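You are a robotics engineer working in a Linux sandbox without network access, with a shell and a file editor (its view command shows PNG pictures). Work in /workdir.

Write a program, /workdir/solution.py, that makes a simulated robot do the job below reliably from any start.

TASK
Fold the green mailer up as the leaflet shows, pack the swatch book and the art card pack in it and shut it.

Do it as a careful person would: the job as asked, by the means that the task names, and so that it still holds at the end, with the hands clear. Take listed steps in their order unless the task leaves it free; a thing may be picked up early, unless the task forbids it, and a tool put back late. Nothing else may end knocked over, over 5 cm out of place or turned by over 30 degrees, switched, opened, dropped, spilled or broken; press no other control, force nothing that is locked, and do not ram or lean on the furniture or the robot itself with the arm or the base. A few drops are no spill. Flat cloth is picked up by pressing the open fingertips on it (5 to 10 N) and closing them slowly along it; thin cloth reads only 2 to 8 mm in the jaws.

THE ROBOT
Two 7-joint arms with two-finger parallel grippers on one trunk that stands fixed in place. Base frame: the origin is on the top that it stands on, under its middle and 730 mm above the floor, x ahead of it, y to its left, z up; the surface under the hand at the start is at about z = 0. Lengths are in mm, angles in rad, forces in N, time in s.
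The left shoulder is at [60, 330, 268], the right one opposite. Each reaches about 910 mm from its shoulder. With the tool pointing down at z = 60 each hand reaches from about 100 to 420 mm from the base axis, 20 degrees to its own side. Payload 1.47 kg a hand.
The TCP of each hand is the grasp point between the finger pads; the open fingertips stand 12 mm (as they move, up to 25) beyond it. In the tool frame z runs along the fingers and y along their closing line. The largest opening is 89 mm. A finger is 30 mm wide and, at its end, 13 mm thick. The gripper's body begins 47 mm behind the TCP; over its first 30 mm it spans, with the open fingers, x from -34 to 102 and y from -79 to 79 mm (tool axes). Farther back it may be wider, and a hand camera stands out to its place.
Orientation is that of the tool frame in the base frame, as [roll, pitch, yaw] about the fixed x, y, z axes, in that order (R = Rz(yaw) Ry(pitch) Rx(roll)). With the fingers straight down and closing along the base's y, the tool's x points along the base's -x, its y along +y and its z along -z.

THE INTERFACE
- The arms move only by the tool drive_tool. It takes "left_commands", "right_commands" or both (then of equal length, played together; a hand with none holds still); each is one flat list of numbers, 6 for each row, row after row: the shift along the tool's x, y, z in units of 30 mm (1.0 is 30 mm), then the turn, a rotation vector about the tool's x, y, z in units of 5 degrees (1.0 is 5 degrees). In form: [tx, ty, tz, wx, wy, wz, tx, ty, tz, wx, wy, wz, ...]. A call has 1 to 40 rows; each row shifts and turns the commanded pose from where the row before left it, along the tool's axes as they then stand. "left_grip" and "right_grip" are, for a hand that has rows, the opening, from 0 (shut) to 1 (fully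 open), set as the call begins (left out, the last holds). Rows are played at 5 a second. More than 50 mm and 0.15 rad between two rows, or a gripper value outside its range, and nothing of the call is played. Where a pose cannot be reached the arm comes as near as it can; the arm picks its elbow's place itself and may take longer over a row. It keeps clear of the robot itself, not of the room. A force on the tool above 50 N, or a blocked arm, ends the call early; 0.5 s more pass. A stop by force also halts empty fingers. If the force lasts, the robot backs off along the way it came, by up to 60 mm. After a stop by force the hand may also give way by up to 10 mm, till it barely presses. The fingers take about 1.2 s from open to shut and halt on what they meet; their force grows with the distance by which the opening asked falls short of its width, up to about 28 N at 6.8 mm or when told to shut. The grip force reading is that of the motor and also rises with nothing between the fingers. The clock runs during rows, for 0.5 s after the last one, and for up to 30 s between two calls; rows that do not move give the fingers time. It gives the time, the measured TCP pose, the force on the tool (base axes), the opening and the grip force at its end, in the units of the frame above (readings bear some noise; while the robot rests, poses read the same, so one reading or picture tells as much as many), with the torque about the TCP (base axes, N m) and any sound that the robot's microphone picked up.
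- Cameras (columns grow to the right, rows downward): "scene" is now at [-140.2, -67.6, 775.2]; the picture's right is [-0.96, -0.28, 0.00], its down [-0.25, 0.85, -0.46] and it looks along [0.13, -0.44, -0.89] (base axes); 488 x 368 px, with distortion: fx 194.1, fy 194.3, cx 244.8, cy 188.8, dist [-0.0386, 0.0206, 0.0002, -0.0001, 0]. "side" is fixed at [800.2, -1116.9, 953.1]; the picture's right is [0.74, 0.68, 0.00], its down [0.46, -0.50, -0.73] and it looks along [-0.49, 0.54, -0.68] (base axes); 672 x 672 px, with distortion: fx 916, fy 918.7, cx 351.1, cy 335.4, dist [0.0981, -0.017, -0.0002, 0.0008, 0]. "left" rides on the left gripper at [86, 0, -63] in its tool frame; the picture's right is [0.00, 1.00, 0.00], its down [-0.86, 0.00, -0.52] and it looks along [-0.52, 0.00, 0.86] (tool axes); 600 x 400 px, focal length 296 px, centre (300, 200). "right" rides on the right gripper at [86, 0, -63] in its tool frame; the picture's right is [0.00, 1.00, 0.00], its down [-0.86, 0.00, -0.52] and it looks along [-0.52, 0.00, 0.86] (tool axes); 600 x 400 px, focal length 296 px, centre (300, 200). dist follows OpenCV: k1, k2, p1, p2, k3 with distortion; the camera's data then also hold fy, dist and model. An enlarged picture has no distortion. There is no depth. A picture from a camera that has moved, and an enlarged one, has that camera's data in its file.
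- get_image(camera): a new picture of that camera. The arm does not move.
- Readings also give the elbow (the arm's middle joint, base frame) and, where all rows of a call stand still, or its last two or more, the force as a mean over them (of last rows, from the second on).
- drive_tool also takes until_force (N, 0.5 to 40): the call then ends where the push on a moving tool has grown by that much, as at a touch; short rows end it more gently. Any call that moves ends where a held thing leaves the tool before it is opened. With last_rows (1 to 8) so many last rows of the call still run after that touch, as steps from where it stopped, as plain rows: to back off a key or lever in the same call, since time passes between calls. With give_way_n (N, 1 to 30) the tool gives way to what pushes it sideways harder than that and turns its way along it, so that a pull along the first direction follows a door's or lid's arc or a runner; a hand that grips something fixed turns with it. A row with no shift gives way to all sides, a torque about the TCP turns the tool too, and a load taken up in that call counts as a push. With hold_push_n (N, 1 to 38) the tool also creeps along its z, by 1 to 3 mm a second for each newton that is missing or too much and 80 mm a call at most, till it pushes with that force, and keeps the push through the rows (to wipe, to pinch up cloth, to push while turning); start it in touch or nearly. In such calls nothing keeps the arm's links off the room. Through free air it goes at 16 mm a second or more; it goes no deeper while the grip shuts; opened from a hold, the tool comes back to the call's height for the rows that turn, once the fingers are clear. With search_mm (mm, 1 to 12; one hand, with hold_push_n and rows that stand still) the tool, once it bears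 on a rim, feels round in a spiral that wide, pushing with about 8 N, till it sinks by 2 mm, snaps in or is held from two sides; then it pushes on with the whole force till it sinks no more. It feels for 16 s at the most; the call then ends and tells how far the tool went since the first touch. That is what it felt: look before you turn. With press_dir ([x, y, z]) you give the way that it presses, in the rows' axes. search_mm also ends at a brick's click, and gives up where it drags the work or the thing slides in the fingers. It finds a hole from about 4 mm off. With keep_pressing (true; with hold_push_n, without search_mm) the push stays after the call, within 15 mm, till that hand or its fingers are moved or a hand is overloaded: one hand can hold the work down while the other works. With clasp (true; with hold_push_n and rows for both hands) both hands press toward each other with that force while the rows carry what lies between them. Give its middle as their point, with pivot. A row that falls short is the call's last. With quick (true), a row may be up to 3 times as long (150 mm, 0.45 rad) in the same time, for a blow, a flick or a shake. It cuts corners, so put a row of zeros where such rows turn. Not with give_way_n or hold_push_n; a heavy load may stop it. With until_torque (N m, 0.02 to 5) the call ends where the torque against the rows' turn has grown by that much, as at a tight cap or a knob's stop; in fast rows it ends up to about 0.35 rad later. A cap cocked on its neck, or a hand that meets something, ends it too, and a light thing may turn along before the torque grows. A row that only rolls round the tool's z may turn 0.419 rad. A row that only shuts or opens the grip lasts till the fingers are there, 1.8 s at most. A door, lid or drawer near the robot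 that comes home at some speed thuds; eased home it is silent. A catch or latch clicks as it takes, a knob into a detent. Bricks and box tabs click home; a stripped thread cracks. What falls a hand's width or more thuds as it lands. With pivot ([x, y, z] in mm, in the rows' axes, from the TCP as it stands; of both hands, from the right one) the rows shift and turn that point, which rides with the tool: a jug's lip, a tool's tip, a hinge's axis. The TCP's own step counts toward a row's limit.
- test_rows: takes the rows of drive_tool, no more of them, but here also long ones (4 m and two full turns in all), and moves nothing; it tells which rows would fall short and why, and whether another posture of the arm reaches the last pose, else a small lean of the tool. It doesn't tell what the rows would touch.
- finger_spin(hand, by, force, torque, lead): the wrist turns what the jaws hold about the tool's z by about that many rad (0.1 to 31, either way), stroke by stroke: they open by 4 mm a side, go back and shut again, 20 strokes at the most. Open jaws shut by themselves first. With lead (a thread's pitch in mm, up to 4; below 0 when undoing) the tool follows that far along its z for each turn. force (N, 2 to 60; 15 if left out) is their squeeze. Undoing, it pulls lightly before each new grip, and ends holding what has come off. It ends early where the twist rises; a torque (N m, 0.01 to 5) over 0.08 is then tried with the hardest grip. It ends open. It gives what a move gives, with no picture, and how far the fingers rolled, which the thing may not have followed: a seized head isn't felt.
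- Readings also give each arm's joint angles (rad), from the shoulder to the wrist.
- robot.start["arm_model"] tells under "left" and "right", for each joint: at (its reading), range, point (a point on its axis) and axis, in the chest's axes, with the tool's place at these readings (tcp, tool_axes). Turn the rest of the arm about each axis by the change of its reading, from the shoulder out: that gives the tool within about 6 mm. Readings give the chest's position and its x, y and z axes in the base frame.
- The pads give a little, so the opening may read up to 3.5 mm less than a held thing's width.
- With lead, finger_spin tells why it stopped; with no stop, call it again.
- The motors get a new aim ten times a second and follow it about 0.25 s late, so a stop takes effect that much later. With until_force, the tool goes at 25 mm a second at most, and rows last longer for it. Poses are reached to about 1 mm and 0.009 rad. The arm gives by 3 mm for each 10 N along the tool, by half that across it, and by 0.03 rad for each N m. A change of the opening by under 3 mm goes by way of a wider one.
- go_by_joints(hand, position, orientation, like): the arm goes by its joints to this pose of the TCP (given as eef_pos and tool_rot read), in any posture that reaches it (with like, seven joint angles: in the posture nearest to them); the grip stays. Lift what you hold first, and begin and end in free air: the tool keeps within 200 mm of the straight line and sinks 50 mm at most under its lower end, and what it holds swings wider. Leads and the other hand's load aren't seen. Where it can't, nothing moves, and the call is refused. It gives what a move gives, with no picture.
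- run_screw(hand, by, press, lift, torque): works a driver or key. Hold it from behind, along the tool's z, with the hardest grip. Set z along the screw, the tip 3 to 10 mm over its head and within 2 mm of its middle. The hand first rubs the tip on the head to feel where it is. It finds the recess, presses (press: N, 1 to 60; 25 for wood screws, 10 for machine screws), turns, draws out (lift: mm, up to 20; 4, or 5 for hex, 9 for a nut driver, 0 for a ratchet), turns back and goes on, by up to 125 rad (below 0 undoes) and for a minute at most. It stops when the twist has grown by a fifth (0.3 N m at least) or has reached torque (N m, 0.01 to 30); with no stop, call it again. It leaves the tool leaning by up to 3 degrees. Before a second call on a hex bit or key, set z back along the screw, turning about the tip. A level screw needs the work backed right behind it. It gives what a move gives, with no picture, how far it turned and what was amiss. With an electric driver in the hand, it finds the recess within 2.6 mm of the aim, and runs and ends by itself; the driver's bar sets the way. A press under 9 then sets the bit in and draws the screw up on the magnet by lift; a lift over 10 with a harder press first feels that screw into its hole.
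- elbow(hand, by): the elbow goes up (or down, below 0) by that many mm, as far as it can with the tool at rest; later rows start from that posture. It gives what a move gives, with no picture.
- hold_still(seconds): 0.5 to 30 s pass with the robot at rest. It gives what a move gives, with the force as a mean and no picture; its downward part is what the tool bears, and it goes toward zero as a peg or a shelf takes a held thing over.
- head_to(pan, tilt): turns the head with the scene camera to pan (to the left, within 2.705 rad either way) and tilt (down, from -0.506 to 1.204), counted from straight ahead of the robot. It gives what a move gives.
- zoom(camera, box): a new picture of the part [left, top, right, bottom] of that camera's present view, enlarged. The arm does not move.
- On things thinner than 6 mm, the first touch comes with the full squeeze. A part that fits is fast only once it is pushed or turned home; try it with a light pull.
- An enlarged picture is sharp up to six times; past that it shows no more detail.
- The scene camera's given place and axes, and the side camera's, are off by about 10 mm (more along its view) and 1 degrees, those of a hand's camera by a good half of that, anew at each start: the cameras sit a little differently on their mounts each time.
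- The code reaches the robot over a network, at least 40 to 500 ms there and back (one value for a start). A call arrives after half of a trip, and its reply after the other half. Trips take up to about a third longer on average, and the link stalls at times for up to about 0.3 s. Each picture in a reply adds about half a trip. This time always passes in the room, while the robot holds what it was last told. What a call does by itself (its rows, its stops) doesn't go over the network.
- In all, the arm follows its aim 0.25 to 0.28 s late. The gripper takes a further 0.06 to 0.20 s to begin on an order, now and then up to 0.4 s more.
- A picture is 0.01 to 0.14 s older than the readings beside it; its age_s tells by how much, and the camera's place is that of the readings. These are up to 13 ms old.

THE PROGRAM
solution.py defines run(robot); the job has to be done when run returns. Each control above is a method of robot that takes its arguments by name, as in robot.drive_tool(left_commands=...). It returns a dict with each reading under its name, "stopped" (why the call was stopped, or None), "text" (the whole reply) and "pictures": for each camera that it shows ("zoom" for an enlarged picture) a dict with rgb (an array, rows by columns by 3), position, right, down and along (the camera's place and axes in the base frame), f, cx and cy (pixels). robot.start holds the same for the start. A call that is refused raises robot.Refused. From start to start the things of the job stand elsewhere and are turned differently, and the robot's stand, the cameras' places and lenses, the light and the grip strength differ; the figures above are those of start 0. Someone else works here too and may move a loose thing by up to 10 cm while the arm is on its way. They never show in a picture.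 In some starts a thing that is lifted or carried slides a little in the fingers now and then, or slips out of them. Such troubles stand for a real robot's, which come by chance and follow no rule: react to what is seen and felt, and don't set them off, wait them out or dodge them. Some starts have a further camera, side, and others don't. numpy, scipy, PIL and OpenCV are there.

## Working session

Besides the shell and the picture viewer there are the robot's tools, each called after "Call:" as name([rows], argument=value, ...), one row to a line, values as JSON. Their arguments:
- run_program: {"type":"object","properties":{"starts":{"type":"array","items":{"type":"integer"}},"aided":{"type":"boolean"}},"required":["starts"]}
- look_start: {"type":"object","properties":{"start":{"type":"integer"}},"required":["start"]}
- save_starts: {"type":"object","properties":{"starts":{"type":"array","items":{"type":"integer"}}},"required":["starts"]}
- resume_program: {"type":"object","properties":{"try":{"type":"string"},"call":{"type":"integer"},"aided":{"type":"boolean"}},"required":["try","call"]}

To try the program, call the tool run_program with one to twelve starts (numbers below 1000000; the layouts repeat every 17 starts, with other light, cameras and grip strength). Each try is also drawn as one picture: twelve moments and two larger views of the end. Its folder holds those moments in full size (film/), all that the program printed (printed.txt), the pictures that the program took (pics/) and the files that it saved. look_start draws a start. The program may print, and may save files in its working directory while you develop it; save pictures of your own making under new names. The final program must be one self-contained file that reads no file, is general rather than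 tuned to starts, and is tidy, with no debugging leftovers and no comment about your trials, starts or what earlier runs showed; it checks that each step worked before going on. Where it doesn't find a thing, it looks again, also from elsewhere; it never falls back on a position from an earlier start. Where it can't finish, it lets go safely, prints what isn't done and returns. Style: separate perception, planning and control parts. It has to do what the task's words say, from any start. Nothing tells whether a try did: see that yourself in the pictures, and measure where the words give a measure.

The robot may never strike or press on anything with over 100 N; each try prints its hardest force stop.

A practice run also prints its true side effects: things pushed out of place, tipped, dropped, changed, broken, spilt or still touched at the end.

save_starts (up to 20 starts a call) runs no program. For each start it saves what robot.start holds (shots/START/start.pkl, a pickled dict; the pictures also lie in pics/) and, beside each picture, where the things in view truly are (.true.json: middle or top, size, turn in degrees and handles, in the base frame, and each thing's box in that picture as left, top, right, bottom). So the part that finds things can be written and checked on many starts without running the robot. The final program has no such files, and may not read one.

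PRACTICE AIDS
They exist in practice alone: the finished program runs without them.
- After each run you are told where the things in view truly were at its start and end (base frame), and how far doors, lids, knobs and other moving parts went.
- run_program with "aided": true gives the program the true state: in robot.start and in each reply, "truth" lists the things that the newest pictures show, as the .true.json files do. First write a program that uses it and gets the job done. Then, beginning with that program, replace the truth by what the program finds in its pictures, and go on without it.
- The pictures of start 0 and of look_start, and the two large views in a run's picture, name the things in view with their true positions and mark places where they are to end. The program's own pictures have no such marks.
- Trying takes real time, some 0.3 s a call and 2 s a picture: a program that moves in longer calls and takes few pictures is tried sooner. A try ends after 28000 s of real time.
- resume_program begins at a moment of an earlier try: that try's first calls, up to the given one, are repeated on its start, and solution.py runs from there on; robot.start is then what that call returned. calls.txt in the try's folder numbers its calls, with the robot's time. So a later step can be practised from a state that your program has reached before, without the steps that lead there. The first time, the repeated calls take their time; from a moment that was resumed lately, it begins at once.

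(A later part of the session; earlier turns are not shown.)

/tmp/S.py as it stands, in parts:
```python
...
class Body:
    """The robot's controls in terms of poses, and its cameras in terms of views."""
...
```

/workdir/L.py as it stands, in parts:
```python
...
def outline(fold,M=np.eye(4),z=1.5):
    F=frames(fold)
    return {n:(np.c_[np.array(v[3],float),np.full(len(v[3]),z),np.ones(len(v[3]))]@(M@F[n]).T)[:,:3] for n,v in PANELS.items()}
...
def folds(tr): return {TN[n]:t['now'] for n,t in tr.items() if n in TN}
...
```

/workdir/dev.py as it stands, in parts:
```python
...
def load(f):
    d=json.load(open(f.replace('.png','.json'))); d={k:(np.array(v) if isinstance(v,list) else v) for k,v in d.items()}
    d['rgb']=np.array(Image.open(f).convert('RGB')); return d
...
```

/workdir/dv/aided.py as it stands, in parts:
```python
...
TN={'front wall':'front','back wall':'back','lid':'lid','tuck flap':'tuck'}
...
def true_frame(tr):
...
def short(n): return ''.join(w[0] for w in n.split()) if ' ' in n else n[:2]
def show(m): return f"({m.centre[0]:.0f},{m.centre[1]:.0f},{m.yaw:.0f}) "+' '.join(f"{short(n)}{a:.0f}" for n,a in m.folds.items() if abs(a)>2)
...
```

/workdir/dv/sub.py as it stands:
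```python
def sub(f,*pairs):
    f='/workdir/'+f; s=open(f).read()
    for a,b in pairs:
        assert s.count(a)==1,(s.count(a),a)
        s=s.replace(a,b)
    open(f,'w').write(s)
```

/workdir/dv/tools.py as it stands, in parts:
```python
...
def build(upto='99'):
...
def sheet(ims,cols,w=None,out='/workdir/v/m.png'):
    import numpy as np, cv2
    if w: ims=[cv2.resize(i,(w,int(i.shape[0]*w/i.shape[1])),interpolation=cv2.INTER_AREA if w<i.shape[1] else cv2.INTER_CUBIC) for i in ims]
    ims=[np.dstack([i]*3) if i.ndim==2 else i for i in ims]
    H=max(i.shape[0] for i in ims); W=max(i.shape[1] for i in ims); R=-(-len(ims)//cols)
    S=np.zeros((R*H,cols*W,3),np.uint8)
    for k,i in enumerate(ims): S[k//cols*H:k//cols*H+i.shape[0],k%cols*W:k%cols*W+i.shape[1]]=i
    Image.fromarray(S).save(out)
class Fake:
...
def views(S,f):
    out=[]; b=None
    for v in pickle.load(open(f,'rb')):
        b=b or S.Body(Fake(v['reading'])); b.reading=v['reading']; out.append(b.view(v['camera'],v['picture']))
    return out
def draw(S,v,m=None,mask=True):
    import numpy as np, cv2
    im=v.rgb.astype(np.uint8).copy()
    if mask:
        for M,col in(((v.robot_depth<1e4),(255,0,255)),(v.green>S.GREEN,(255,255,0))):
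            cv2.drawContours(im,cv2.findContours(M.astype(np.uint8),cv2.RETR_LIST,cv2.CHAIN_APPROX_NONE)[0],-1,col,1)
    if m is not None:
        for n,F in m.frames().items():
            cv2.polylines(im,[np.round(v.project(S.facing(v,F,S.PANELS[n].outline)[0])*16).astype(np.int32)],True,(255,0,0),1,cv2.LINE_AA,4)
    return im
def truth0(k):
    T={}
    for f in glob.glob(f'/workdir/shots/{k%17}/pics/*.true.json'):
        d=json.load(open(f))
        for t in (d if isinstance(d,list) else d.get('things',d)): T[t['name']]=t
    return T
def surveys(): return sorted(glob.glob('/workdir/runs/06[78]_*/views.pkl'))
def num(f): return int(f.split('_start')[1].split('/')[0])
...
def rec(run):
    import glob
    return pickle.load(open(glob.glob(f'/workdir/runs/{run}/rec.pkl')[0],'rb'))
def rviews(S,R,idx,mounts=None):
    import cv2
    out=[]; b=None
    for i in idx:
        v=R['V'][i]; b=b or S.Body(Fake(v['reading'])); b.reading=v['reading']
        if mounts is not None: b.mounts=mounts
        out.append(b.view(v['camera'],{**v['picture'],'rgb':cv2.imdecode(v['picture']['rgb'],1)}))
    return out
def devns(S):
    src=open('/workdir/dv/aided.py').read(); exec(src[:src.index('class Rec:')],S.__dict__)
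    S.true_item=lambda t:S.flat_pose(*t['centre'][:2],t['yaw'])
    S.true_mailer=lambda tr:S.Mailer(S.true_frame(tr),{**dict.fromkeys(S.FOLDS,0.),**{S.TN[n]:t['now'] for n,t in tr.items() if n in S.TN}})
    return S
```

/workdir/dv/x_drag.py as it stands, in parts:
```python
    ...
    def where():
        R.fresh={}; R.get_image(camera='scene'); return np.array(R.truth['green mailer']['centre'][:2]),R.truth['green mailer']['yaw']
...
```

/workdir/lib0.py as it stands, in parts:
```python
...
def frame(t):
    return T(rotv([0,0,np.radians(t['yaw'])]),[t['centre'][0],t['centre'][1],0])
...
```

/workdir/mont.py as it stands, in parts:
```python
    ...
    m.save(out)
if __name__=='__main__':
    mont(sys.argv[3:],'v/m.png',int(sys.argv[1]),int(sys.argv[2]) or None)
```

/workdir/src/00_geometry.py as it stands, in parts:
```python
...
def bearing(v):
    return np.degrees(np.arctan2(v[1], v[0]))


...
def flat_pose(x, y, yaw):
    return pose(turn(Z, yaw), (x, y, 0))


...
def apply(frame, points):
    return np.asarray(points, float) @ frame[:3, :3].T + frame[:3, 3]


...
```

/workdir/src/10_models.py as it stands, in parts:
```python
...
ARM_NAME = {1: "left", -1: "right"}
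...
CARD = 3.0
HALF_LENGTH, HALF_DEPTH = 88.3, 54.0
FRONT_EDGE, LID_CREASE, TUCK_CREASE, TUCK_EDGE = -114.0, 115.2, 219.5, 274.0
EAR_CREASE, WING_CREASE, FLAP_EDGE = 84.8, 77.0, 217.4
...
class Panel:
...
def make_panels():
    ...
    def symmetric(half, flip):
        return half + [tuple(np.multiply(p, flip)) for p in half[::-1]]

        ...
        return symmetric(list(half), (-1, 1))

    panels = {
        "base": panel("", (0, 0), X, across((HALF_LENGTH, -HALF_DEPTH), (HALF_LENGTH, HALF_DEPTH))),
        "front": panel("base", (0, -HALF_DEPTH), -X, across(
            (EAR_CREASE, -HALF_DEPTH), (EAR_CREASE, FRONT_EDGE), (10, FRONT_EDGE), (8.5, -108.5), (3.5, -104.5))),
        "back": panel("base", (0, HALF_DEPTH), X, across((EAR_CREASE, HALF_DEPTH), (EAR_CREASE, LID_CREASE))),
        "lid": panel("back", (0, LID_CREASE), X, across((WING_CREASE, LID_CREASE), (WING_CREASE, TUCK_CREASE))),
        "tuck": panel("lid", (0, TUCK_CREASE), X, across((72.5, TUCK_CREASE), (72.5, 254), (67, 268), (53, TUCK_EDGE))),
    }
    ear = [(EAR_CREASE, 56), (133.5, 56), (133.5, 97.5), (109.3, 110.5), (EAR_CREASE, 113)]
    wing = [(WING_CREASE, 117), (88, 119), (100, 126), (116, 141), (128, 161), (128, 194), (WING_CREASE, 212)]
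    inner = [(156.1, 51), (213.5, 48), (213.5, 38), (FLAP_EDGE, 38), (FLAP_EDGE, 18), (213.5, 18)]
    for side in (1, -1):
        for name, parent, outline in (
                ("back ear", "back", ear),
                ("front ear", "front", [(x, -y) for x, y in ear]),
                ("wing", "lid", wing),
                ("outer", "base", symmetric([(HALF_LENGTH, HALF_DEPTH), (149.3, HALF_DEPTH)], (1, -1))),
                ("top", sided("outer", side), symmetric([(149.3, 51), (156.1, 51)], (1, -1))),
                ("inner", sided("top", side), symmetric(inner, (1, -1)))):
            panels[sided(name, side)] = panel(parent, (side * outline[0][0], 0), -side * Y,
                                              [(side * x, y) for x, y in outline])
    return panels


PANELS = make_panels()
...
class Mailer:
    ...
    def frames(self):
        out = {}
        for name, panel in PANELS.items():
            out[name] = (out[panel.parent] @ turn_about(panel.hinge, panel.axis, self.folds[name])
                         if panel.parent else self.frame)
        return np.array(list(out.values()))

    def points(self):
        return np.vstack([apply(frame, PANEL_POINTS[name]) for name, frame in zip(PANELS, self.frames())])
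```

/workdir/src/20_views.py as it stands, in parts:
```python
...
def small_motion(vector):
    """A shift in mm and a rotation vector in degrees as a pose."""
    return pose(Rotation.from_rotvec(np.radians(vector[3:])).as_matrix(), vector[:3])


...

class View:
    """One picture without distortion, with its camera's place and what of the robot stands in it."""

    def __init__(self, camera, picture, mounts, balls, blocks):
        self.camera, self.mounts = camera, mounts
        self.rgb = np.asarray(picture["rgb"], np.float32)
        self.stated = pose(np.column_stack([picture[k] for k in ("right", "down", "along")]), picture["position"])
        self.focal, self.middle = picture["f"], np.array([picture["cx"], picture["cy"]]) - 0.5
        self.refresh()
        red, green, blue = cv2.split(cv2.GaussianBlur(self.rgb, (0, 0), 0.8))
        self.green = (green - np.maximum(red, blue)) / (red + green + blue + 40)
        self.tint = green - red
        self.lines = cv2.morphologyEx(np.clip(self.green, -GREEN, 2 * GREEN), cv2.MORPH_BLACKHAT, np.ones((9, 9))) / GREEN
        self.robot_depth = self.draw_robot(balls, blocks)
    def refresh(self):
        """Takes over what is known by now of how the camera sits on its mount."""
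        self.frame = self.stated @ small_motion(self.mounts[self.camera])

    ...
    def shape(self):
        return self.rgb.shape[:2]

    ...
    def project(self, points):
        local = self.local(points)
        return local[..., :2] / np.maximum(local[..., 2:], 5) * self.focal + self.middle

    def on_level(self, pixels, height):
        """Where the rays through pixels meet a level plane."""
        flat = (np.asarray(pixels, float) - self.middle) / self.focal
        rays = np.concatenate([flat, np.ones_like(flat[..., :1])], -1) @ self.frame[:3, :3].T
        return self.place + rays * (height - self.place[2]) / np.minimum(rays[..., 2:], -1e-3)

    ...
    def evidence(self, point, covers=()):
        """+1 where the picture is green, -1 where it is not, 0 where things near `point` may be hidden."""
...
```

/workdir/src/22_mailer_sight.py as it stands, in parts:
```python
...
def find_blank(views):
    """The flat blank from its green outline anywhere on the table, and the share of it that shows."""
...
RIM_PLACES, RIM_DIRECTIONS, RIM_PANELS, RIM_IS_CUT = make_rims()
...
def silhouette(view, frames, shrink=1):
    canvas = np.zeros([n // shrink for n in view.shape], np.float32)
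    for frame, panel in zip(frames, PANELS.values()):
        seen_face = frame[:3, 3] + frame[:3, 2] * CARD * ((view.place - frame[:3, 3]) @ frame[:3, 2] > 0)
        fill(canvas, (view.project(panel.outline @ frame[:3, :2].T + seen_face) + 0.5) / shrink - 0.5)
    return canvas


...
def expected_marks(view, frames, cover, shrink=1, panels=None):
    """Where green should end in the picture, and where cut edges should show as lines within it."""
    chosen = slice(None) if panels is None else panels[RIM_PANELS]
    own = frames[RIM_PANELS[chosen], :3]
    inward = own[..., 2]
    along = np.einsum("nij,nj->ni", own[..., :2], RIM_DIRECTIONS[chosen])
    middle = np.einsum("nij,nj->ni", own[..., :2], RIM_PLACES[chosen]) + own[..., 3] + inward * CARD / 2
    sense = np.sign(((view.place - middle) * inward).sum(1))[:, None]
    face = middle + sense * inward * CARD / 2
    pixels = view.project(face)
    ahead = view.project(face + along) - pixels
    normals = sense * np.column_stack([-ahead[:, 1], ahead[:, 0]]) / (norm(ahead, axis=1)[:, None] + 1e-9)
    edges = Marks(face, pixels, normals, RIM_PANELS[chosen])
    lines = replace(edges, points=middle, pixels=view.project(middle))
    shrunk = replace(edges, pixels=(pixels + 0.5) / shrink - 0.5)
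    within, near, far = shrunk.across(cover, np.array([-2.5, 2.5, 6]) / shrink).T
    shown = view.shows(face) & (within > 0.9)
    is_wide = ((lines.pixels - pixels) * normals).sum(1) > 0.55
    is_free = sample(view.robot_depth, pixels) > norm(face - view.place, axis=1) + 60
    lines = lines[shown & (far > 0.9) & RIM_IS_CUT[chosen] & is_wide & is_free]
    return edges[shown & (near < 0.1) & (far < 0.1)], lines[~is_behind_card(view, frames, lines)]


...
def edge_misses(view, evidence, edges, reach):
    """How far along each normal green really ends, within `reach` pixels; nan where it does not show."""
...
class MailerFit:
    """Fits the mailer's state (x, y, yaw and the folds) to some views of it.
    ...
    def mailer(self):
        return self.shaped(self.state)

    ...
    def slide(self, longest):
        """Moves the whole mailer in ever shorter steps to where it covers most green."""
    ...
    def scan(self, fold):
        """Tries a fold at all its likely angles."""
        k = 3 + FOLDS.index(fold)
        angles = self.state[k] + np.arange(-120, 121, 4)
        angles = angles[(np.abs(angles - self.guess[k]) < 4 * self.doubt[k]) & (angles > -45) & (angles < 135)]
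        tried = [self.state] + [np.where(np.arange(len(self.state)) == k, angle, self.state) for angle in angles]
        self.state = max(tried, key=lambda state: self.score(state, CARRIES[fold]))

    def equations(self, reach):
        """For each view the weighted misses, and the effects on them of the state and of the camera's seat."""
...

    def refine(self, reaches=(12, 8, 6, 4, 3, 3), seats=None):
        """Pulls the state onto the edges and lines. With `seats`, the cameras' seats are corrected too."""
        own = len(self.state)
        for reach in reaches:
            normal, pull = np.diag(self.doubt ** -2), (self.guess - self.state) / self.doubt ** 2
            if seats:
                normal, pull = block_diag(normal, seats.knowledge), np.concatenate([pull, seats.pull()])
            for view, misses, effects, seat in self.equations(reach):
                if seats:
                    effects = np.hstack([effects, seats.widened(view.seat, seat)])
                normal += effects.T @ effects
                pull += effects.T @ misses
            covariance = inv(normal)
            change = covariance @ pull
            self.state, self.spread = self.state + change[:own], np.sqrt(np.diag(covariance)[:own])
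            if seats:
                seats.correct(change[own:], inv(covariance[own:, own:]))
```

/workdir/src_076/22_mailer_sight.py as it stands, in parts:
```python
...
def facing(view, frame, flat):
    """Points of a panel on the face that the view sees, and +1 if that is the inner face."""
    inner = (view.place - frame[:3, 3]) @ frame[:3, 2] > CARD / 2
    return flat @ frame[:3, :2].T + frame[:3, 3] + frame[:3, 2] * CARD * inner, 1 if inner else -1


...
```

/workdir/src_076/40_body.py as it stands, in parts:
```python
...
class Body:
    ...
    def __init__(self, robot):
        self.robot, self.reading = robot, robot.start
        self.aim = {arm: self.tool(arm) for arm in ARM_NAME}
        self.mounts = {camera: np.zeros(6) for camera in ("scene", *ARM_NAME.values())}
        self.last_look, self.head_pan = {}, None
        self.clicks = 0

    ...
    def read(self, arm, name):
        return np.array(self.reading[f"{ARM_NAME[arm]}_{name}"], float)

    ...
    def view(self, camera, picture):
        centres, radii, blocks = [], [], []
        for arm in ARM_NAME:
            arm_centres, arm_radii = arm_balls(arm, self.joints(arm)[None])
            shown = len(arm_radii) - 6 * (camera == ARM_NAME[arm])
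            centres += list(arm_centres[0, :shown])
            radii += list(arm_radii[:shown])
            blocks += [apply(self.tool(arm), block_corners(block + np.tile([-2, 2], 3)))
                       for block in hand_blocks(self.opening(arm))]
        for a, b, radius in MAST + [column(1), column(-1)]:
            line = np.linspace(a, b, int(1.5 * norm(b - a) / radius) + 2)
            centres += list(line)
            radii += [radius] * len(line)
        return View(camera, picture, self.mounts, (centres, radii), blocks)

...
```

```bash
cd /workdir && export OMP_NUM_THREADS=1 OPENBLAS_NUM_THREADS=1 && python3 - <<'E'
import sys; sys.path.insert(0,'dv')
from sub import sub
sub('src/20_views.py',
('''class View:
    """One picture without distortion, with its camera's place and what of the robot stands in it."""

    def __init__(self, camera, picture, mounts, balls, blocks):
        self.camera, self.mounts = camera, mounts
''','''class Seats:
    """How each camera sits on its mount (a shift and a turn in its own axes), and how well that is known."""

    CAMERAS = ("left", "right", "scene")

    def __init__(self):
        self.values = np.zeros(18)
        self.knowledge = np.diag(np.repeat([4, 0.5, 4, 0.5, 9, 0.9], 3) ** -2.0)

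    def part(self, camera):
        return slice(6 * self.CAMERAS.index(camera), 6 * self.CAMERAS.index(camera) + 6)


class View:
    """One picture without distortion, with its camera's place and what of the robot stands in it."""

    def __init__(self, camera, picture, seats, balls, blocks):
        self.camera, self.seats = camera, seats
'''),
("small_motion(self.mounts[self.camera])","small_motion(self.seats.values[self.seats.part(self.camera)])"))
s=open('src/22_mailer_sight.py').read()
s=s[:s.index('    def refine(')]+'''    def refine(self, reaches=(12, 8, 6, 4, 3, 3), calibrating=False):
        """Pulls the state onto the edges and lines; when calibrating, the cameras' seats too."""
        seats, own = self.views[0].seats, len(self.state)
        first = np.concatenate([self.guess, seats.values])
        known = block_diag(np.diag(self.doubt ** -2), seats.knowledge if calibrating else 1e12 * np.eye(18))
        for reach in reaches:
            normal, pull = known.copy(), known @ (first - np.concatenate([self.state, seats.values]))
            for view, misses, effects, seat in self.equations(reach):
                effects = np.hstack([effects, seat @ np.eye(18)[seats.part(view.camera)]])
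                normal += effects.T @ effects
                pull += effects.T @ misses
            covariance = inv(normal)
            change = covariance @ pull
            self.state, self.spread = self.state + change[:own], np.sqrt(np.diag(covariance)[:own])
            if calibrating:
                seats.values, seats.knowledge = seats.values + change[own:], inv(covariance[own:, own:])
                for view in self.views:
                    view.refresh()


'''
open('src/22_mailer_sight.py','w').write(s)
sub('src/40_body.py',('self.mounts = {camera: np.zeros(6) for camera in ("scene", *ARM_NAME.values())}','self.seats = Seats()'),('picture, self.mounts,','picture, self.seats,'))
sub('dv/tools.py',("for n,F in m.frames().items():","for n,F in zip(S.PANELS,m.frames()):"),("v.project(S.facing(v,F,S.PANELS[n].outline)[0])","v.project(S.PANELS[n].outline@F[:3,:2].T+F[:3,3]+1.5*F[:3,2])"),
 ("def rviews(S,R,idx,mounts=None):","def rviews(S,R,idx,seats=None):"),("if mounts is not None: b.mounts=mounts","if seats is not None: b.seats=seats"))
E
cat >> dv/tools.py <<'E'
def etruth(S,e):
    tr={n:e['truth'][n] for n in e['fresh']}
    if 'green mailer' not in tr: return None,{}
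    return S.true_frame(tr),{S.TN[n]:t['now'] for n,t in tr.items() if n in S.TN}
def marks(S,v,m):
    import numpy as np, cv2
    im=v.rgb.astype(np.uint8).copy(); F=m.frames(); e,l=S.expected_marks(v,F,S.silhouette(v,F))
    im=cv2.resize(im,None,fx=2,fy=2,interpolation=cv2.INTER_CUBIC)
    for M,c in((e,(255,0,0)),(l,(0,200,255))):
        for p in M.pixels: cv2.circle(im,tuple(np.round((p*2+.5)*16).astype(int)),16,c,-1,cv2.LINE_AA,4)
    return im
E
cat > dv/t_fit.py <<'E'
import sys; sys.path.insert(0,'/workdir/dv')
from tools import *
import numpy as np
S=devns(build('59'))
def one(run):
    R=rec(run); seats=S.Seats(); out=[]
    E=[e for e in R['events'] if e['kind']=='observe']
    flat=[e for e in E if e['step'].startswith('bring')][-2:]
    for e in flat:
        F,_=etruth(S,e); fit=S.MailerFit(rviews(S,R,e['views'],seats),S.Mailer(F),[.3,.3,.1]+[.01]*16); fit.refine((24,16,12,8,6,4,3,3),True)
        out.append(f'{run} cal {fit.support:.2f} {seats.values.round(1)}')
    last=None
    for e in E:
        F,T=etruth(S,e)
        if F is None: continue
        g=S.Mailer(*e['guess']); t0=time.time(); V=rviews(S,R,e['views'],seats)
        covers=[S.apply(g.frame@f,S.ITEM_POINTS) for f in e['packed'].values()]
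        d=e['drift']; doubt=[d,d,d/2]+[15 if n in e['changed'] else 5 for n in S.FOLDS]
        fit=S.MailerFit(V,g,doubt,covers)
        if d>6: fit.slide(d/2)
        for n in S.FOLDS:
            if n in e['changed']: fit.scan(n)
        fit.refine(); m=fit.mailer; dp=S.inv(F)@m.frame
        errs=' '.join(f"{S.short(n)}{T[n]:.0f}{m.folds[n]-T[n]:+.0f}~{fit.spread[3+i]:.1f}" for i,n in enumerate(S.FOLDS) if n in T and abs(m.folds[n]-T[n])>2.5)
        out.append(f"{R['events'].index(e):2} {e['step'][:14]:14} s{fit.support:.2f} {dp[0,3]:4.1f} {dp[1,3]:4.1f} {S.bearing(dp[:3,0]):4.1f} {errs} {time.time()-t0:.1f}s")
    return out
if __name__=='__main__':
    from multiprocessing import Pool
    with Pool(2) as P:
        for o in P.map(one,sys.argv[1:]): print('\n'.join(o))
E
python3 dv/t_fit.py 076_start6
```

```text
076_start6 cal 0.98 [ 4.4  1.1  5.6 -0.4  0.1 -0.4 -4.3  2.2  5.7  0.  -0.1  0.1 -2.5  2.  -6.6 -0.5  0.1 -0.3]
076_start6 cal 0.99 [ 5.1  0.6  5.8 -0.5  0.1 -0.5 -4.8  2.4  5.9  0.  -0.   0.2 -3.5  1.5 -6.7 -0.6  0.2 -0.3]
 5 bring the blan s0.99 -0.1  0.0 -0.0  1.6s
 6 bring the blan s0.98 -0.1 -0.1 -0.0  0.8s
 7 bring the blan s0.98  0.0  0.0 -0.0  1.6s
 8 bring the blan s0.99 -0.0  0.0  0.0  1.4s
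 9 raise the fron s0.87 -0.4 -0.0  0.0 fel-1+5~1.5 1.4s
10 crease the bac s1.00 -0.5  0.7  0.0  0.6s
11 crease the bac s0.97 -0.6  0.3 -0.0  1.4s
12 stand the long s0.92 -0.5 -0.6 -0.1 bel-20+10~2.4 1.8s
13 fold the right s0.88  1.5  0.0 -0.0 ba81-3~0.5 li5+4~0.8 or0+3~2.1 0.5s
14 fold the right s0.81  1.3  0.8  0.2 wl0-5~1.5 ber82+4~1.5 or0+4~2.0 1.2s
15 raise the righ s0.95  1.8  0.1 -0.0 or0+3~1.3 0.8s
16 raise the righ s0.89  1.5  0.0 -0.1  1.0s
17 roll the right s0.84  1.2 -0.1 -0.1 li6-9~1.7 ber90-7~4.9 wr1+9~1.6 or90-3~0.9 ir88+4~15.0 2.3s
18 fold the left  s0.97  0.3 -0.3  0.0  0.8s
19 fold the left  s0.81  1.1 -1.6  0.3  1.2s
20 fold the left  s0.93  0.3 -1.0  0.3 bel88+4~2.0 fel88+5~2.2 1.2s
21 raise the left s0.98 -0.8 -0.8  0.2 bel88+3~1.4 0.5s
22 raise the left s0.96 -0.4  0.1  0.1  0.5s
23 roll the left  s0.91 -0.6  0.4 -0.0 tl92-20~10.1 il87-13~10.8 0.8s
24 pack the swatc s0.89 -0.1 -0.0  0.4  1.0s
29 pack the swatc s0.84 -0.3  0.5  0.1  0.5s
34 pack the art c s0.84  0.0  0.4  0.1  0.8s
35 fold the tuck  s0.91 -0.7 -0.9 -0.1  0.8s
36 fold the tuck  s0.85  0.0 -1.1 -0.3  0.5s
37 fold the right s0.78  0.7 -1.0 -0.8 ol90+4~1.3 0.5s
38 fold the left  s0.83 -0.5  0.7  0.0  0.7s
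39 fold the left  s0.88 -0.3 -1.2  0.3 tr90+3~3.5 ir89+3~3.6 0.5s
40 fold the left  s0.90 -0.3 -0.9  0.2 li-1+3~0.9 or90+3~1.0 0.5s
41 shut the lid   s0.86 -1.3  0.5 -0.0 li-1-3~0.9 il88+4~3.6 0.8s
42 shut the lid   s0.82  0.7  1.0  0.1 li85+4~1.5 wl89-4~5.0 1.3s
43 press the lid  s0.83 -2.1  1.0  0.1 tu88+5~4.5 0.7s
```

```bash
cd /workdir && export OMP_NUM_THREADS=1 OPENBLAS_NUM_THREADS=1 && cat > dv/v_fit.py <<'E'
"""python3 dv/v_fit.py RUN true|fit events..."""
import sys; sys.path.insert(0,'/workdir/dv')
from tools import *
import numpy as np
S=devns(build('59'))
run=sys.argv[1]; R=rec(run); seats=S.Seats()
E=[e for e in R['events'] if e['kind']=='observe']
for e in [e for e in E if e['step'].startswith('bring')][-2:]:
    F,_=etruth(S,e); fit=S.MailerFit(rviews(S,R,e['views'],seats),S.Mailer(F),[.3,.3,.1]+[.01]*16); fit.refine((24,16,12,8,6,4,3,3),True)
ims=[]
for i in sys.argv[3:]:
    e=R['events'][int(i)]; F,T=etruth(S,e); V=rviews(S,R,e['views'],seats); g=S.Mailer(*e['guess']); m=S.Mailer(F,{**g.folds,**T})
    print(i,S.show(m))
    if sys.argv[2]=='fit':
        fit=S.MailerFit(V,m,[3,3,2]+[5]*16); fit.refine(); m=fit.mailer; print(' ',S.show(m))
    for v in V[:2]:
        im=marks(S,v,m); P=v.project(m.points())*2; c=((P.min(0)+P.max(0))/2).astype(int); x0=np.clip(c[0]-330,0,im.shape[1]-660); y0=np.clip(c[1]-260,0,im.shape[0]-520)
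        ims.append(im[y0:y0+520,x0:x0+660])
sheet(ims,2,660)
E
python3 dv/v_fit.py 076_start6 true 17 37 43
```

```text
17 (214,30,105) fr88 ba84 li6 bel-18 ber90 fer89 or90 tr91 ir88
37 (221,30,125) fr87 ba90 tu63 bel90 fel89 ol90 tl92 il87 ber89 fer89 wr91 or90 tr90 ir89
43 (245,76,90) fr87 ba91 li91 tu88 bel90 fel89 wl89 ol90 tl92 il88 ber90 fer89 wr91 or90 tr90 ir89
```

View /workdir/v/m.png

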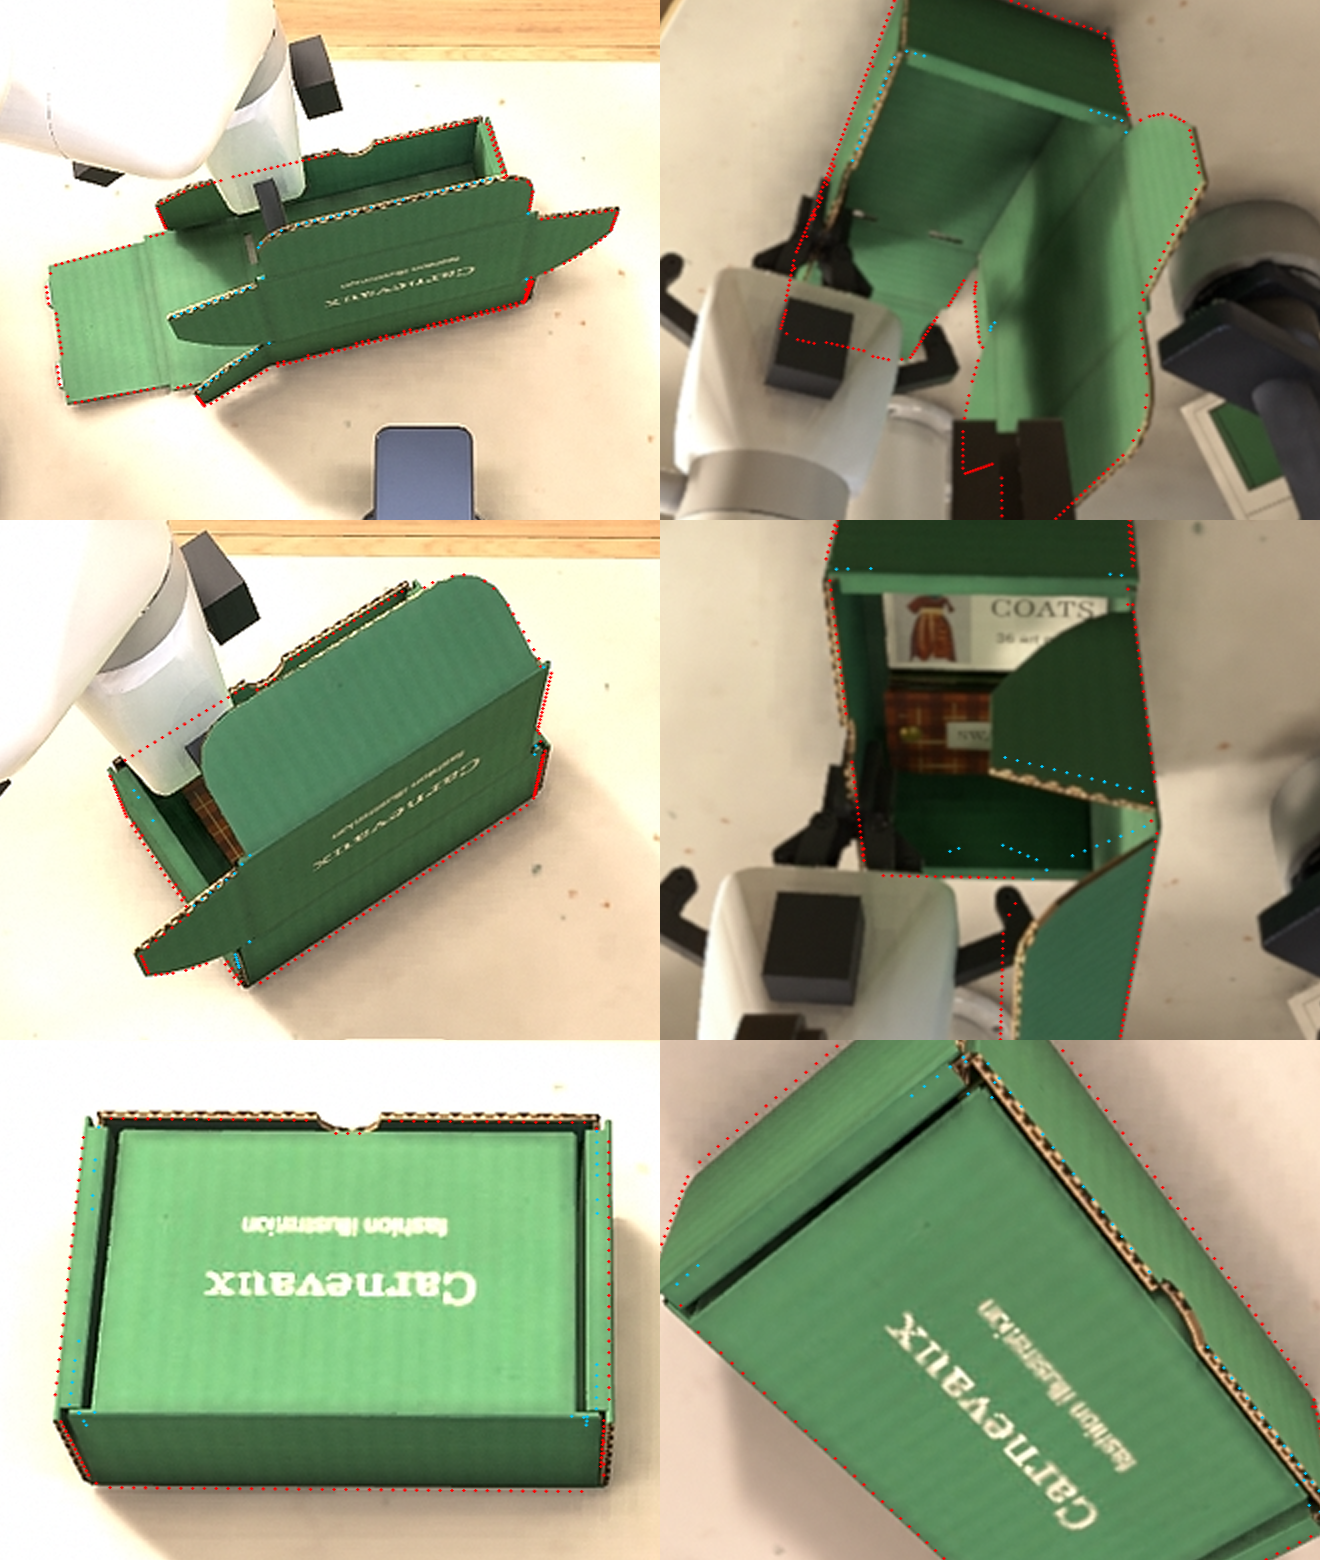

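```bash
cd /workdir && export OMP_NUM_THREADS=1 OPENBLAS_NUM_THREADS=1 && cat > /tmp/a.py <<'E'
import sys; sys.path.insert(0,'/workdir/dv')
from tools import *
import numpy as np
S=devns(build('59'))
from collections import defaultdict
R=rec('076_start6')
e=R['events'][43]; F,T=etruth(S,e); m=S.Mailer(F,{**dict.fromkeys(S.FOLDS,0),**T}); Fs=dict(zip(S.PANELS,m.frames()))
for n,t in e['truth'].items():
    if n in S.TN and n in e['fresh']: print(n,t['now'],S.apply(S.inv(F),t['pivot']).round(1),S.apply(S.inv(F)@Fs[S.TN[n]],S.PANELS[S.TN[n]].hinge).round(1),S.apply(S.inv(F),t['centre']).round(1),t['size'])
acc=defaultdict(list)
for run in ('076_start6','076_start5'):
    R=rec(run); seats=S.Seats()
    E=[e for e in R['events'] if e['kind']=='observe']
    for e in [e for e in E if e['step'].startswith('bring')][-2:]:
        F,_=etruth(S,e); fit=S.MailerFit(rviews(S,R,e['views'],seats),S.Mailer(F),[.3,.3,.1]+[.01]*16); fit.refine((24,16,12,8,6,4,3,3),True)
    for e in E:
        F,T=etruth(S,e)
        if F is None or e['holder'] or not e['step'][:4] in('pack','shut','pres','brin'): continue
        m=S.Mailer(F,{**e['guess'][1],**T}); Fr=m.frames()
        for v in rviews(S,R,e['views'],seats):
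            ed,li=S.expected_marks(v,Fr,S.silhouette(v,Fr)); miss=S.edge_misses(v,v.evidence(m.centre),ed,5)
            for p,k,d in zip(ed.points,ed.panels,miss):
                if np.isfinite(d):
                    l=S.apply(S.inv(Fr[k]),p); j=np.where(S.RIM_PANELS==k)[0]; j=j[np.argmin(np.linalg.norm(S.RIM_PLACES[j]-l[:2],axis=1))]
                    acc[(e['step'][:4]=='brin',list(S.PANELS)[k].replace(' left','').replace(' right',''),bool(S.RIM_IS_CUT[j]),'in' if l[2]>1.5 else 'out')].append(d*np.linalg.norm(p-v.place)/v.focal)
for k in sorted(acc):
    if len(acc[k])>40: print(k,len(acc[k]),np.percentile(acc[k],[16,50,84]).round(1))
E
python3 /tmp/a.py
```

```text
Traceback (most recent call last):
  File "/tmp/a.py", line 9, in <module>
    if n in S.TN and n in e['fresh']: print(n,t['now'],S.apply(S.inv(F),t['pivot']).round(1),S.apply(S.inv(F)@Fs[S.TN[n]],S.PANELS[S.TN[n]].hinge).round(1),S.apply(S.inv(F),t['centre']).round(1),t['size'])
                                                                                                                                                                                                   ~^^^^^^^^
KeyError: 'size'
```

```bash
cd /workdir && export OMP_NUM_THREADS=1 OPENBLAS_NUM_THREADS=1 && sed -i "s/,t\['size'\])/)/" /tmp/a.py && python3 /tmp/a.py
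```

```text
left front ear 89.4 [-84.5 -56.4  33. ] [-84.8 -51.2 -52.4] [-85.6 -32.4  32. ]
right front ear 89.4 [ 84.5 -55.8  33. ] [ 84.8 -51.2 -52.4] [ 85.4 -31.8  32. ]
left wall top 90.3 [-88.7  -0.4  63. ] [-149.3    0.     1.5] [-85.7  -0.4  63. ]
right inner wall 87.5 [81.3  0.2 62. ] [82.  -0.  62.3] [81.3  0.2 32. ]
right wall top 91.8 [88.3  0.3 63. ] [88.8 -0.  62.5] [85.3  0.2 62. ]
right outer wall 89.5 [88.3  0.3  2. ] [88.3 -0.   1.5] [88.3  0.3 32. ]
front wall 87.0 [ -0.5 -54.1   2. ] [ -0.  -54.    1.5] [ -0.5 -56.1  32. ]
right back ear 89.5 [84.1 53.2 33. ] [ 84.8  55.2 -52.5] [85.2 30.2 30. ]
right lid wing 89.0 [77.3  2.2 60. ] [ 77.  167.7  67.7] [77.3  1.2 38. ]
back wall 91.3 [ 0.1 53.9  2. ] [ 0.  54.   1.5] [ 0.1 52.9 32. ]
lid 91.2 [ 0.1 52.9 63. ] [ 0.  52.6 62.7] [ 0.3 -0.1 60. ]
tuck flap 88.3 [ -0.5 -52.1  58. ] [  0.  -51.6  58.1] [ -0.5 -51.1  31. ]
(False, 'back', False, 'out') 631 [-1.7 -1.3  0.1]
(False, 'back ear', False, 'out') 53 [0.2 0.6 1. ]
(False, 'base', False, 'in') 137 [-0.7  0.5  0.9]
(False, 'front', False, 'out') 1250 [-2.  -1.5 -1.1]
(False, 'front', True, 'in') 348 [-3.7 -3.4  1.4]
(False, 'lid', False, 'out') 402 [-1.4 -1.   0.8]
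(False, 'outer', False, 'in') 81 [1.7 2.1 2.7]
(False, 'outer', False, 'out') 600 [-2.6 -2.  -1.4]
(False, 'outer', True, 'in') 318 [-0.8 -0.5  0. ]
(False, 'outer', True, 'out') 335 [-1.1 -0.4  0.3]
(False, 'top', False, 'out') 1002 [-0.3  0.2  0.8]
(False, 'tuck', False, 'out') 96 [-1.1 -0.6  0.1]
(False, 'tuck', True, 'in') 367 [-0.5  0.1  0.4]
(False, 'tuck', True, 'out') 179 [-0.8  0.4  1.3]
(False, 'wing', False, 'out') 86 [-2.4 -0.9 -0.3]
(False, 'wing', True, 'in') 595 [-1.5 -0.4  0.8]
(False, 'wing', True, 'out') 348 [-1.2  0.2  1. ]
(True, 'back ear', True, 'in') 1988 [-0.4  0.1  0.8]
(True, 'front', True, 'in') 2040 [-0.   0.2  0.5]
(True, 'front ear', True, 'in') 2246 [-0.5 -0.   0.8]
(True, 'inner', True, 'in') 4978 [-1.1 -0.1  0.4]
(True, 'lid', True, 'in') 73 [-0.4  0.4  0.7]
(True, 'outer', True, 'in') 714 [0.6 1.  1.2]
(True, 'tuck', True, 'in') 1531 [-0.7 -0.4 -0.1]
(True, 'wing', True, 'in') 2299 [-0.6 -0.   0.5]
```

```bash
cd /workdir && export OMP_NUM_THREADS=1 OPENBLAS_NUM_THREADS=1 && cat > /tmp/a.py <<'E'
import sys; sys.path.insert(0,'/workdir/dv')
from tools import *
import numpy as np, cv2
S=devns(build('59'))
from collections import defaultdict
acc=defaultdict(list)
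for run in ('076_start6','076_start5','076_start7','076_start15','074_start3','075_start4'):
    R=rec(run); seats=S.Seats()
    E=[e for e in R['events'] if e['kind']=='observe' and e['step'].startswith('bring')]
    for e in E[-4:]:
        F,_=etruth(S,e); V=rviews(S,R,e['views'],seats); fit=S.MailerFit(V,S.Mailer(F),[.3,.3,.1]+[.01]*16); fit.refine((24,16,12,8,6,4,3,3),True)
        m=fit.mailer; Fr=m.frames()
        for v in V:
            ed,li=S.expected_marks(v,Fr,S.silhouette(v,Fr)); miss=S.edge_misses(v,v.evidence(m.centre),ed,5)
            Q=S.apply(S.inv(m.frame),v.on_level(ed.pixels+ed.normals*miss[:,None],3))
            acc['p'].append(Q[np.isfinite(miss)])
    print(run,seats.values.round(1))
P=np.vstack(acc['p']); P[:,0]=abs(P[:,0]); k=4
im=np.full((400*k,230*k,3),255,np.uint8); px=lambda p:np.round(np.column_stack([p[:,0]*k,(280-p[:,1])*k])*16).astype(np.int32)
for g in range(0,400,10): im[g*k]=225; im[:,min(g*k,230*k-1)]=225
for p in px(P)//16: im[p[1],p[0]]=(0,0,255)
for pn in S.PANELS.values(): cv2.polylines(im,[px(pn.outline)],True,(255,0,0),1,cv2.LINE_AA,4)
sheet([np.ascontiguousarray(np.rot90(im))],1)
np.save('/tmp/P.npy',P)
E
python3 /tmp/a.py
```

```text
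076_start6 [ 5.1 -0.5  5.9 -0.6  0.1 -0.5 -4.8  2.1  6.  -0.  -0.   0.2 -4.2  0.6 -6.9 -0.6  0.2 -0.3]
076_start5 [ 1.4 -5.9  1.5  0.3  0.1 -0.3  2.9 -1.8  6.6  0.5  0.3 -0.3 -3.4  2.9 21.4 -0.2 -0.3 -0.1]
076_start7 [-1.8 -7.9  8.5 -0.1  0.2 -0.  -6.2 -8.8  9.5  0.3 -0.3  0.8 -5.   0.5  1.7  0.2 -0.3 -0.7]
076_start15 [ 2.7 -0.7 11.3  0.3 -0.2 -0.2  0.3 -3.9  5.5 -0.5  0.2  0.  -1.8 -4.9 -1.7  0.3  0.1 -0.3]
074_start3 [-0.4 -5.2 -8.4 -0.1  0.   0.1 -1.6 -3.5  6.7  0.2 -0.4  0.4 -3.7  5.3  4.2 -0.3 -1.2 -0.2]
075_start4 [-3.4 -3.  -8.1  0.8 -0.3 -0.2  3.4 -5.8  7.6 -0.2 -0.1 -0.4  0.9  4.4 25.1  0.2  0.  -1. ]
```

View /workdir/v/m.png

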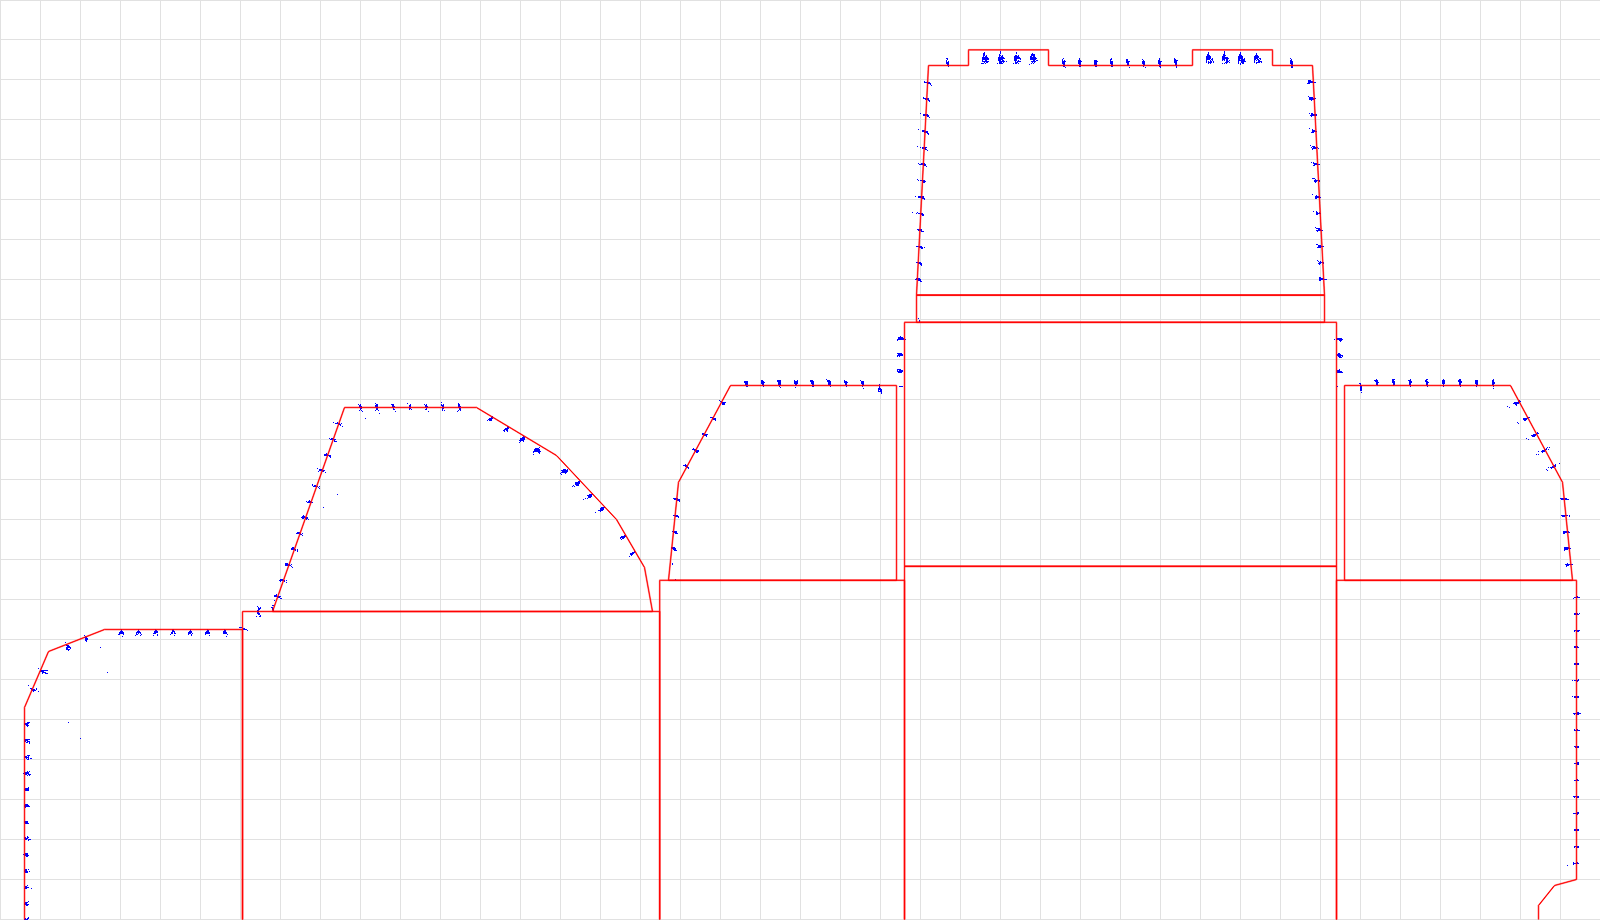

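```bash
cd /workdir && export OMP_NUM_THREADS=1 OPENBLAS_NUM_THREADS=1 && python3 - <<'E'
import sys; sys.path.insert(0,'dv')
from sub import sub
sub('src/10_models.py',
("(72.5, TUCK_CREASE), (72.5, 254), (67, 268), (53, TUCK_EDGE)","(72, TUCK_CREASE), (72, 255), (67, 267.5), (55, TUCK_EDGE)"),
("(133.5, 56), (133.5, 97.5), (109.3, 110.5)","(134.3, 56), (134.3, 97.5), (109.3, 110.8)"),
("(88, 119), (100, 126), (116, 141), (128, 161), (128, 194)","(88, 119.5), (99, 126.5), (117, 145), (128.3, 163), (128.3, 194.3)"),
("inner = [(156.1, 51), (213.5, 48), (213.5, 38), (FLAP_EDGE, 38), (FLAP_EDGE, 18), (213.5, 18)]","inner = [(156.1, 51.2), (215, 48.3)]"),
("symmetric([(HALF_LENGTH, HALF_DEPTH), (149.3, HALF_DEPTH)], (1, -1))","symmetric([(HALF_LENGTH, 55), (149.3, 55)], (1, -1))"))
sub('src/22_mailer_sight.py',
("    face = middle + sense * inward * CARD / 2\n","    face = middle + sense * inward * CARD / 2 * RIM_IS_CUT[chosen, None]\n"))
E
cat > dv/t_cal.py <<'E'
import sys; sys.path.insert(0,'/workdir/dv')
from tools import *
import numpy as np, cv2
S=devns(build('59'))
def sviews(f,seats):
    out=[]; b=None
    for v in pickle.load(open(f,'rb')):
        b=b or S.Body(Fake(v['reading'])); b.reading=v['reading']; b.seats=seats; out.append(b.view(v['camera'],v['picture']))
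    return out
def one(f):
    seats=S.Seats(); V=sviews(f,seats); T=truth0(num(f))['green mailer']; F=S.flat_pose(*T['centre'][:2],T['yaw'])
    V=[V[i] for i in (1,3,5,6,7,8,9)]
    m,q=S.find_blank(V); d0=S.inv(F)@m.frame
    fit=S.MailerFit(V,m,[15,15,5]+[.01]*16); fit.refine((24,16,12,8,6,4,3,3),True); d=S.inv(F)@fit.mailer.frame; s1=seats.values.copy(); sup=fit.support; sp=fit.spread[:3]
    seats.__init__(); [v.refresh() for v in V]
    fit=S.MailerFit(V,S.Mailer(F),[.3,.3,.3]+[.01]*16); fit.refine((24,16,12,8,6,4,3,3),True)
    return f"{num(f)} q{q:.2f} {d0[:2,3].round()} {S.bearing(d0[:3,0]):.0f} -> {d[:2,3].round(1)} {S.bearing(d[:3,0]):.1f} ~{sp.round(1)} s{sup:.2f} {fit.support:.2f} {seats.values.round(1)}",seats.values
if __name__=='__main__':
    from multiprocessing import Pool
    with Pool(2) as P:
        o=P.map(one,surveys()); print('\n'.join(a for a,b in o)); A=np.array([b for a,b in o]); print(A.mean(0),'\n',A.std(0))
E
python3 dv/t_cal.py
```

```text
15 q0.87 [-3.  1.] -1 -> [-0.1 -1.6] -0.4 ~[1.9 1.5 0.2] s0.99 0.99 [ 1.6 -1.1  8.5  0.3 -0.  -0.1  1.7  0.1  1.3 -0.3  0.   0.1 -1.1 -3.1 -2.4  0.5 -0.1 -0.4]
17 q0.84 [15.  1.] 2 -> [ 0.9 -0.8] -0.0 ~[1.6 1.4 0.2] s0.98 0.99 [ 2.4  0.4  4.6 -0.3  0.6  0.2  2.3  4.4  6.6  0.   0.5  0.1  0.1 -4.8 27.   0.8  0.4 -0.4]
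18 q0.85 [ -3. -10.] -0 -> [-0.1  1. ] 0.1 ~[1.1 1.5 0.2] s1.00 1.00 [ 0.1 -2.8  5.3  0.4  0.4  0.4 -1.6  1.3  6.5  0.8 -0.1 -0.  -6.5  6.6 -0.3 -0.3  0.7  0.7]
19 q0.80 [4. 3.] 2 -> [-1.   0.6] 0.2 ~[1.3 1.4 0.2] s0.96 0.96 [-1.4 -2.  -1.6  0.2 -0.1 -0.1 -3.1  0.6  1.3  0.1  0.2 -0.8 -2.1 -4.6  6.3  0.3  0.2  0.3]
20 q0.81 [-2.  3.] 0 -> [-1.7  1.3] -0.2 ~[0.8 1.4 0.2] s1.00 1.00 [ 0.2  2.9 -2.1 -0.3 -0.3  0.3 -3.6  1.4  2.6  0.3 -0.1 -0.7 -2.8 -6.8  1.   0.  -0.2 -1.4]
21 q0.79 [8. 9.] 2 -> [-0.7 -0.5] 0.1 ~[0.7 0.8 0.2] s1.01 1.01 [-2.3 -0.5  5.  -0.2  0.3 -0.4 -1.6 -4.4 13.4 -0.2 -0.1  0.4 -6.7 -2.7  7.  -0.  -0.7  0.6]
22 q0.84 [-4. -5.] -2 -> [-0.2  0.8] 0.1 ~[0.6 1.5 0.2] s1.00 1.00 [ -0.9   3.8  11.    0.1  -0.2  -0.3  -3.5  -2.2  -1.   -0.2  -0.4  -0.2   1.2   6.6 -14.7   0.1  -0.4  -0.3]
23 q0.81 [17.  2.] 4 -> [ 2.4 -0.1] 0.9 ~[0.5 1.7 0.2] s1.00 1.00 [ -3.2  -3.   -7.9   0.6   0.4   0.2   0.3   2.7 -11.5  -0.2   0.1  -0.3  10.6   2.2  11.2   0.4   0.8   1.1]
24 q0.87 [6. 4.] 1 -> [-0.1 -0. ] 0.4 ~[0.5 1.6 0.2] s1.00 1.00 [-0.2  3.8  1.7 -0.2 -0.2 -0.8 -1.4  1.8 -7.3 -0.4  0.1  0.6  7.1  0.3  3.9  0.2  0.4 -0.7]
25 q0.84 [ 9. -2.] -1 -> [ 0.6 -0.8] -0.3 ~[1.6 1.5 0.2] s0.99 0.99 [ 1.1 -3.5  1.2  0.5 -0.1  0.1  1.7  2.   2.  -0.1  0.5 -0.3 -2.7 -1.8 22.8 -0.3  1.2  0.9]
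26 q0.83 [8. 2.] 2 -> [-0.1 -0.3] 0.2 ~[0.6 1.1 0.1] s0.99 0.99 [-2.7  4.6 -6.9  0.1  0.1  0.3 -1.6  1.  -2.3  0.1 -0.1  0.1  7.8  1.2  1.2  0.7  0.3 -0.4]
[-0.49  0.25  1.7   0.12  0.07 -0.03 -0.95  0.81  1.05  0.    0.05 -0.09  0.45 -0.62  5.73  0.21  0.25 -0.01] 
 [ 1.73  2.91  5.67  0.29  0.28  0.34  2.05  2.25  6.48  0.33  0.26  0.4   5.48  4.26 11.03  0.33  0.53  0.73]
```

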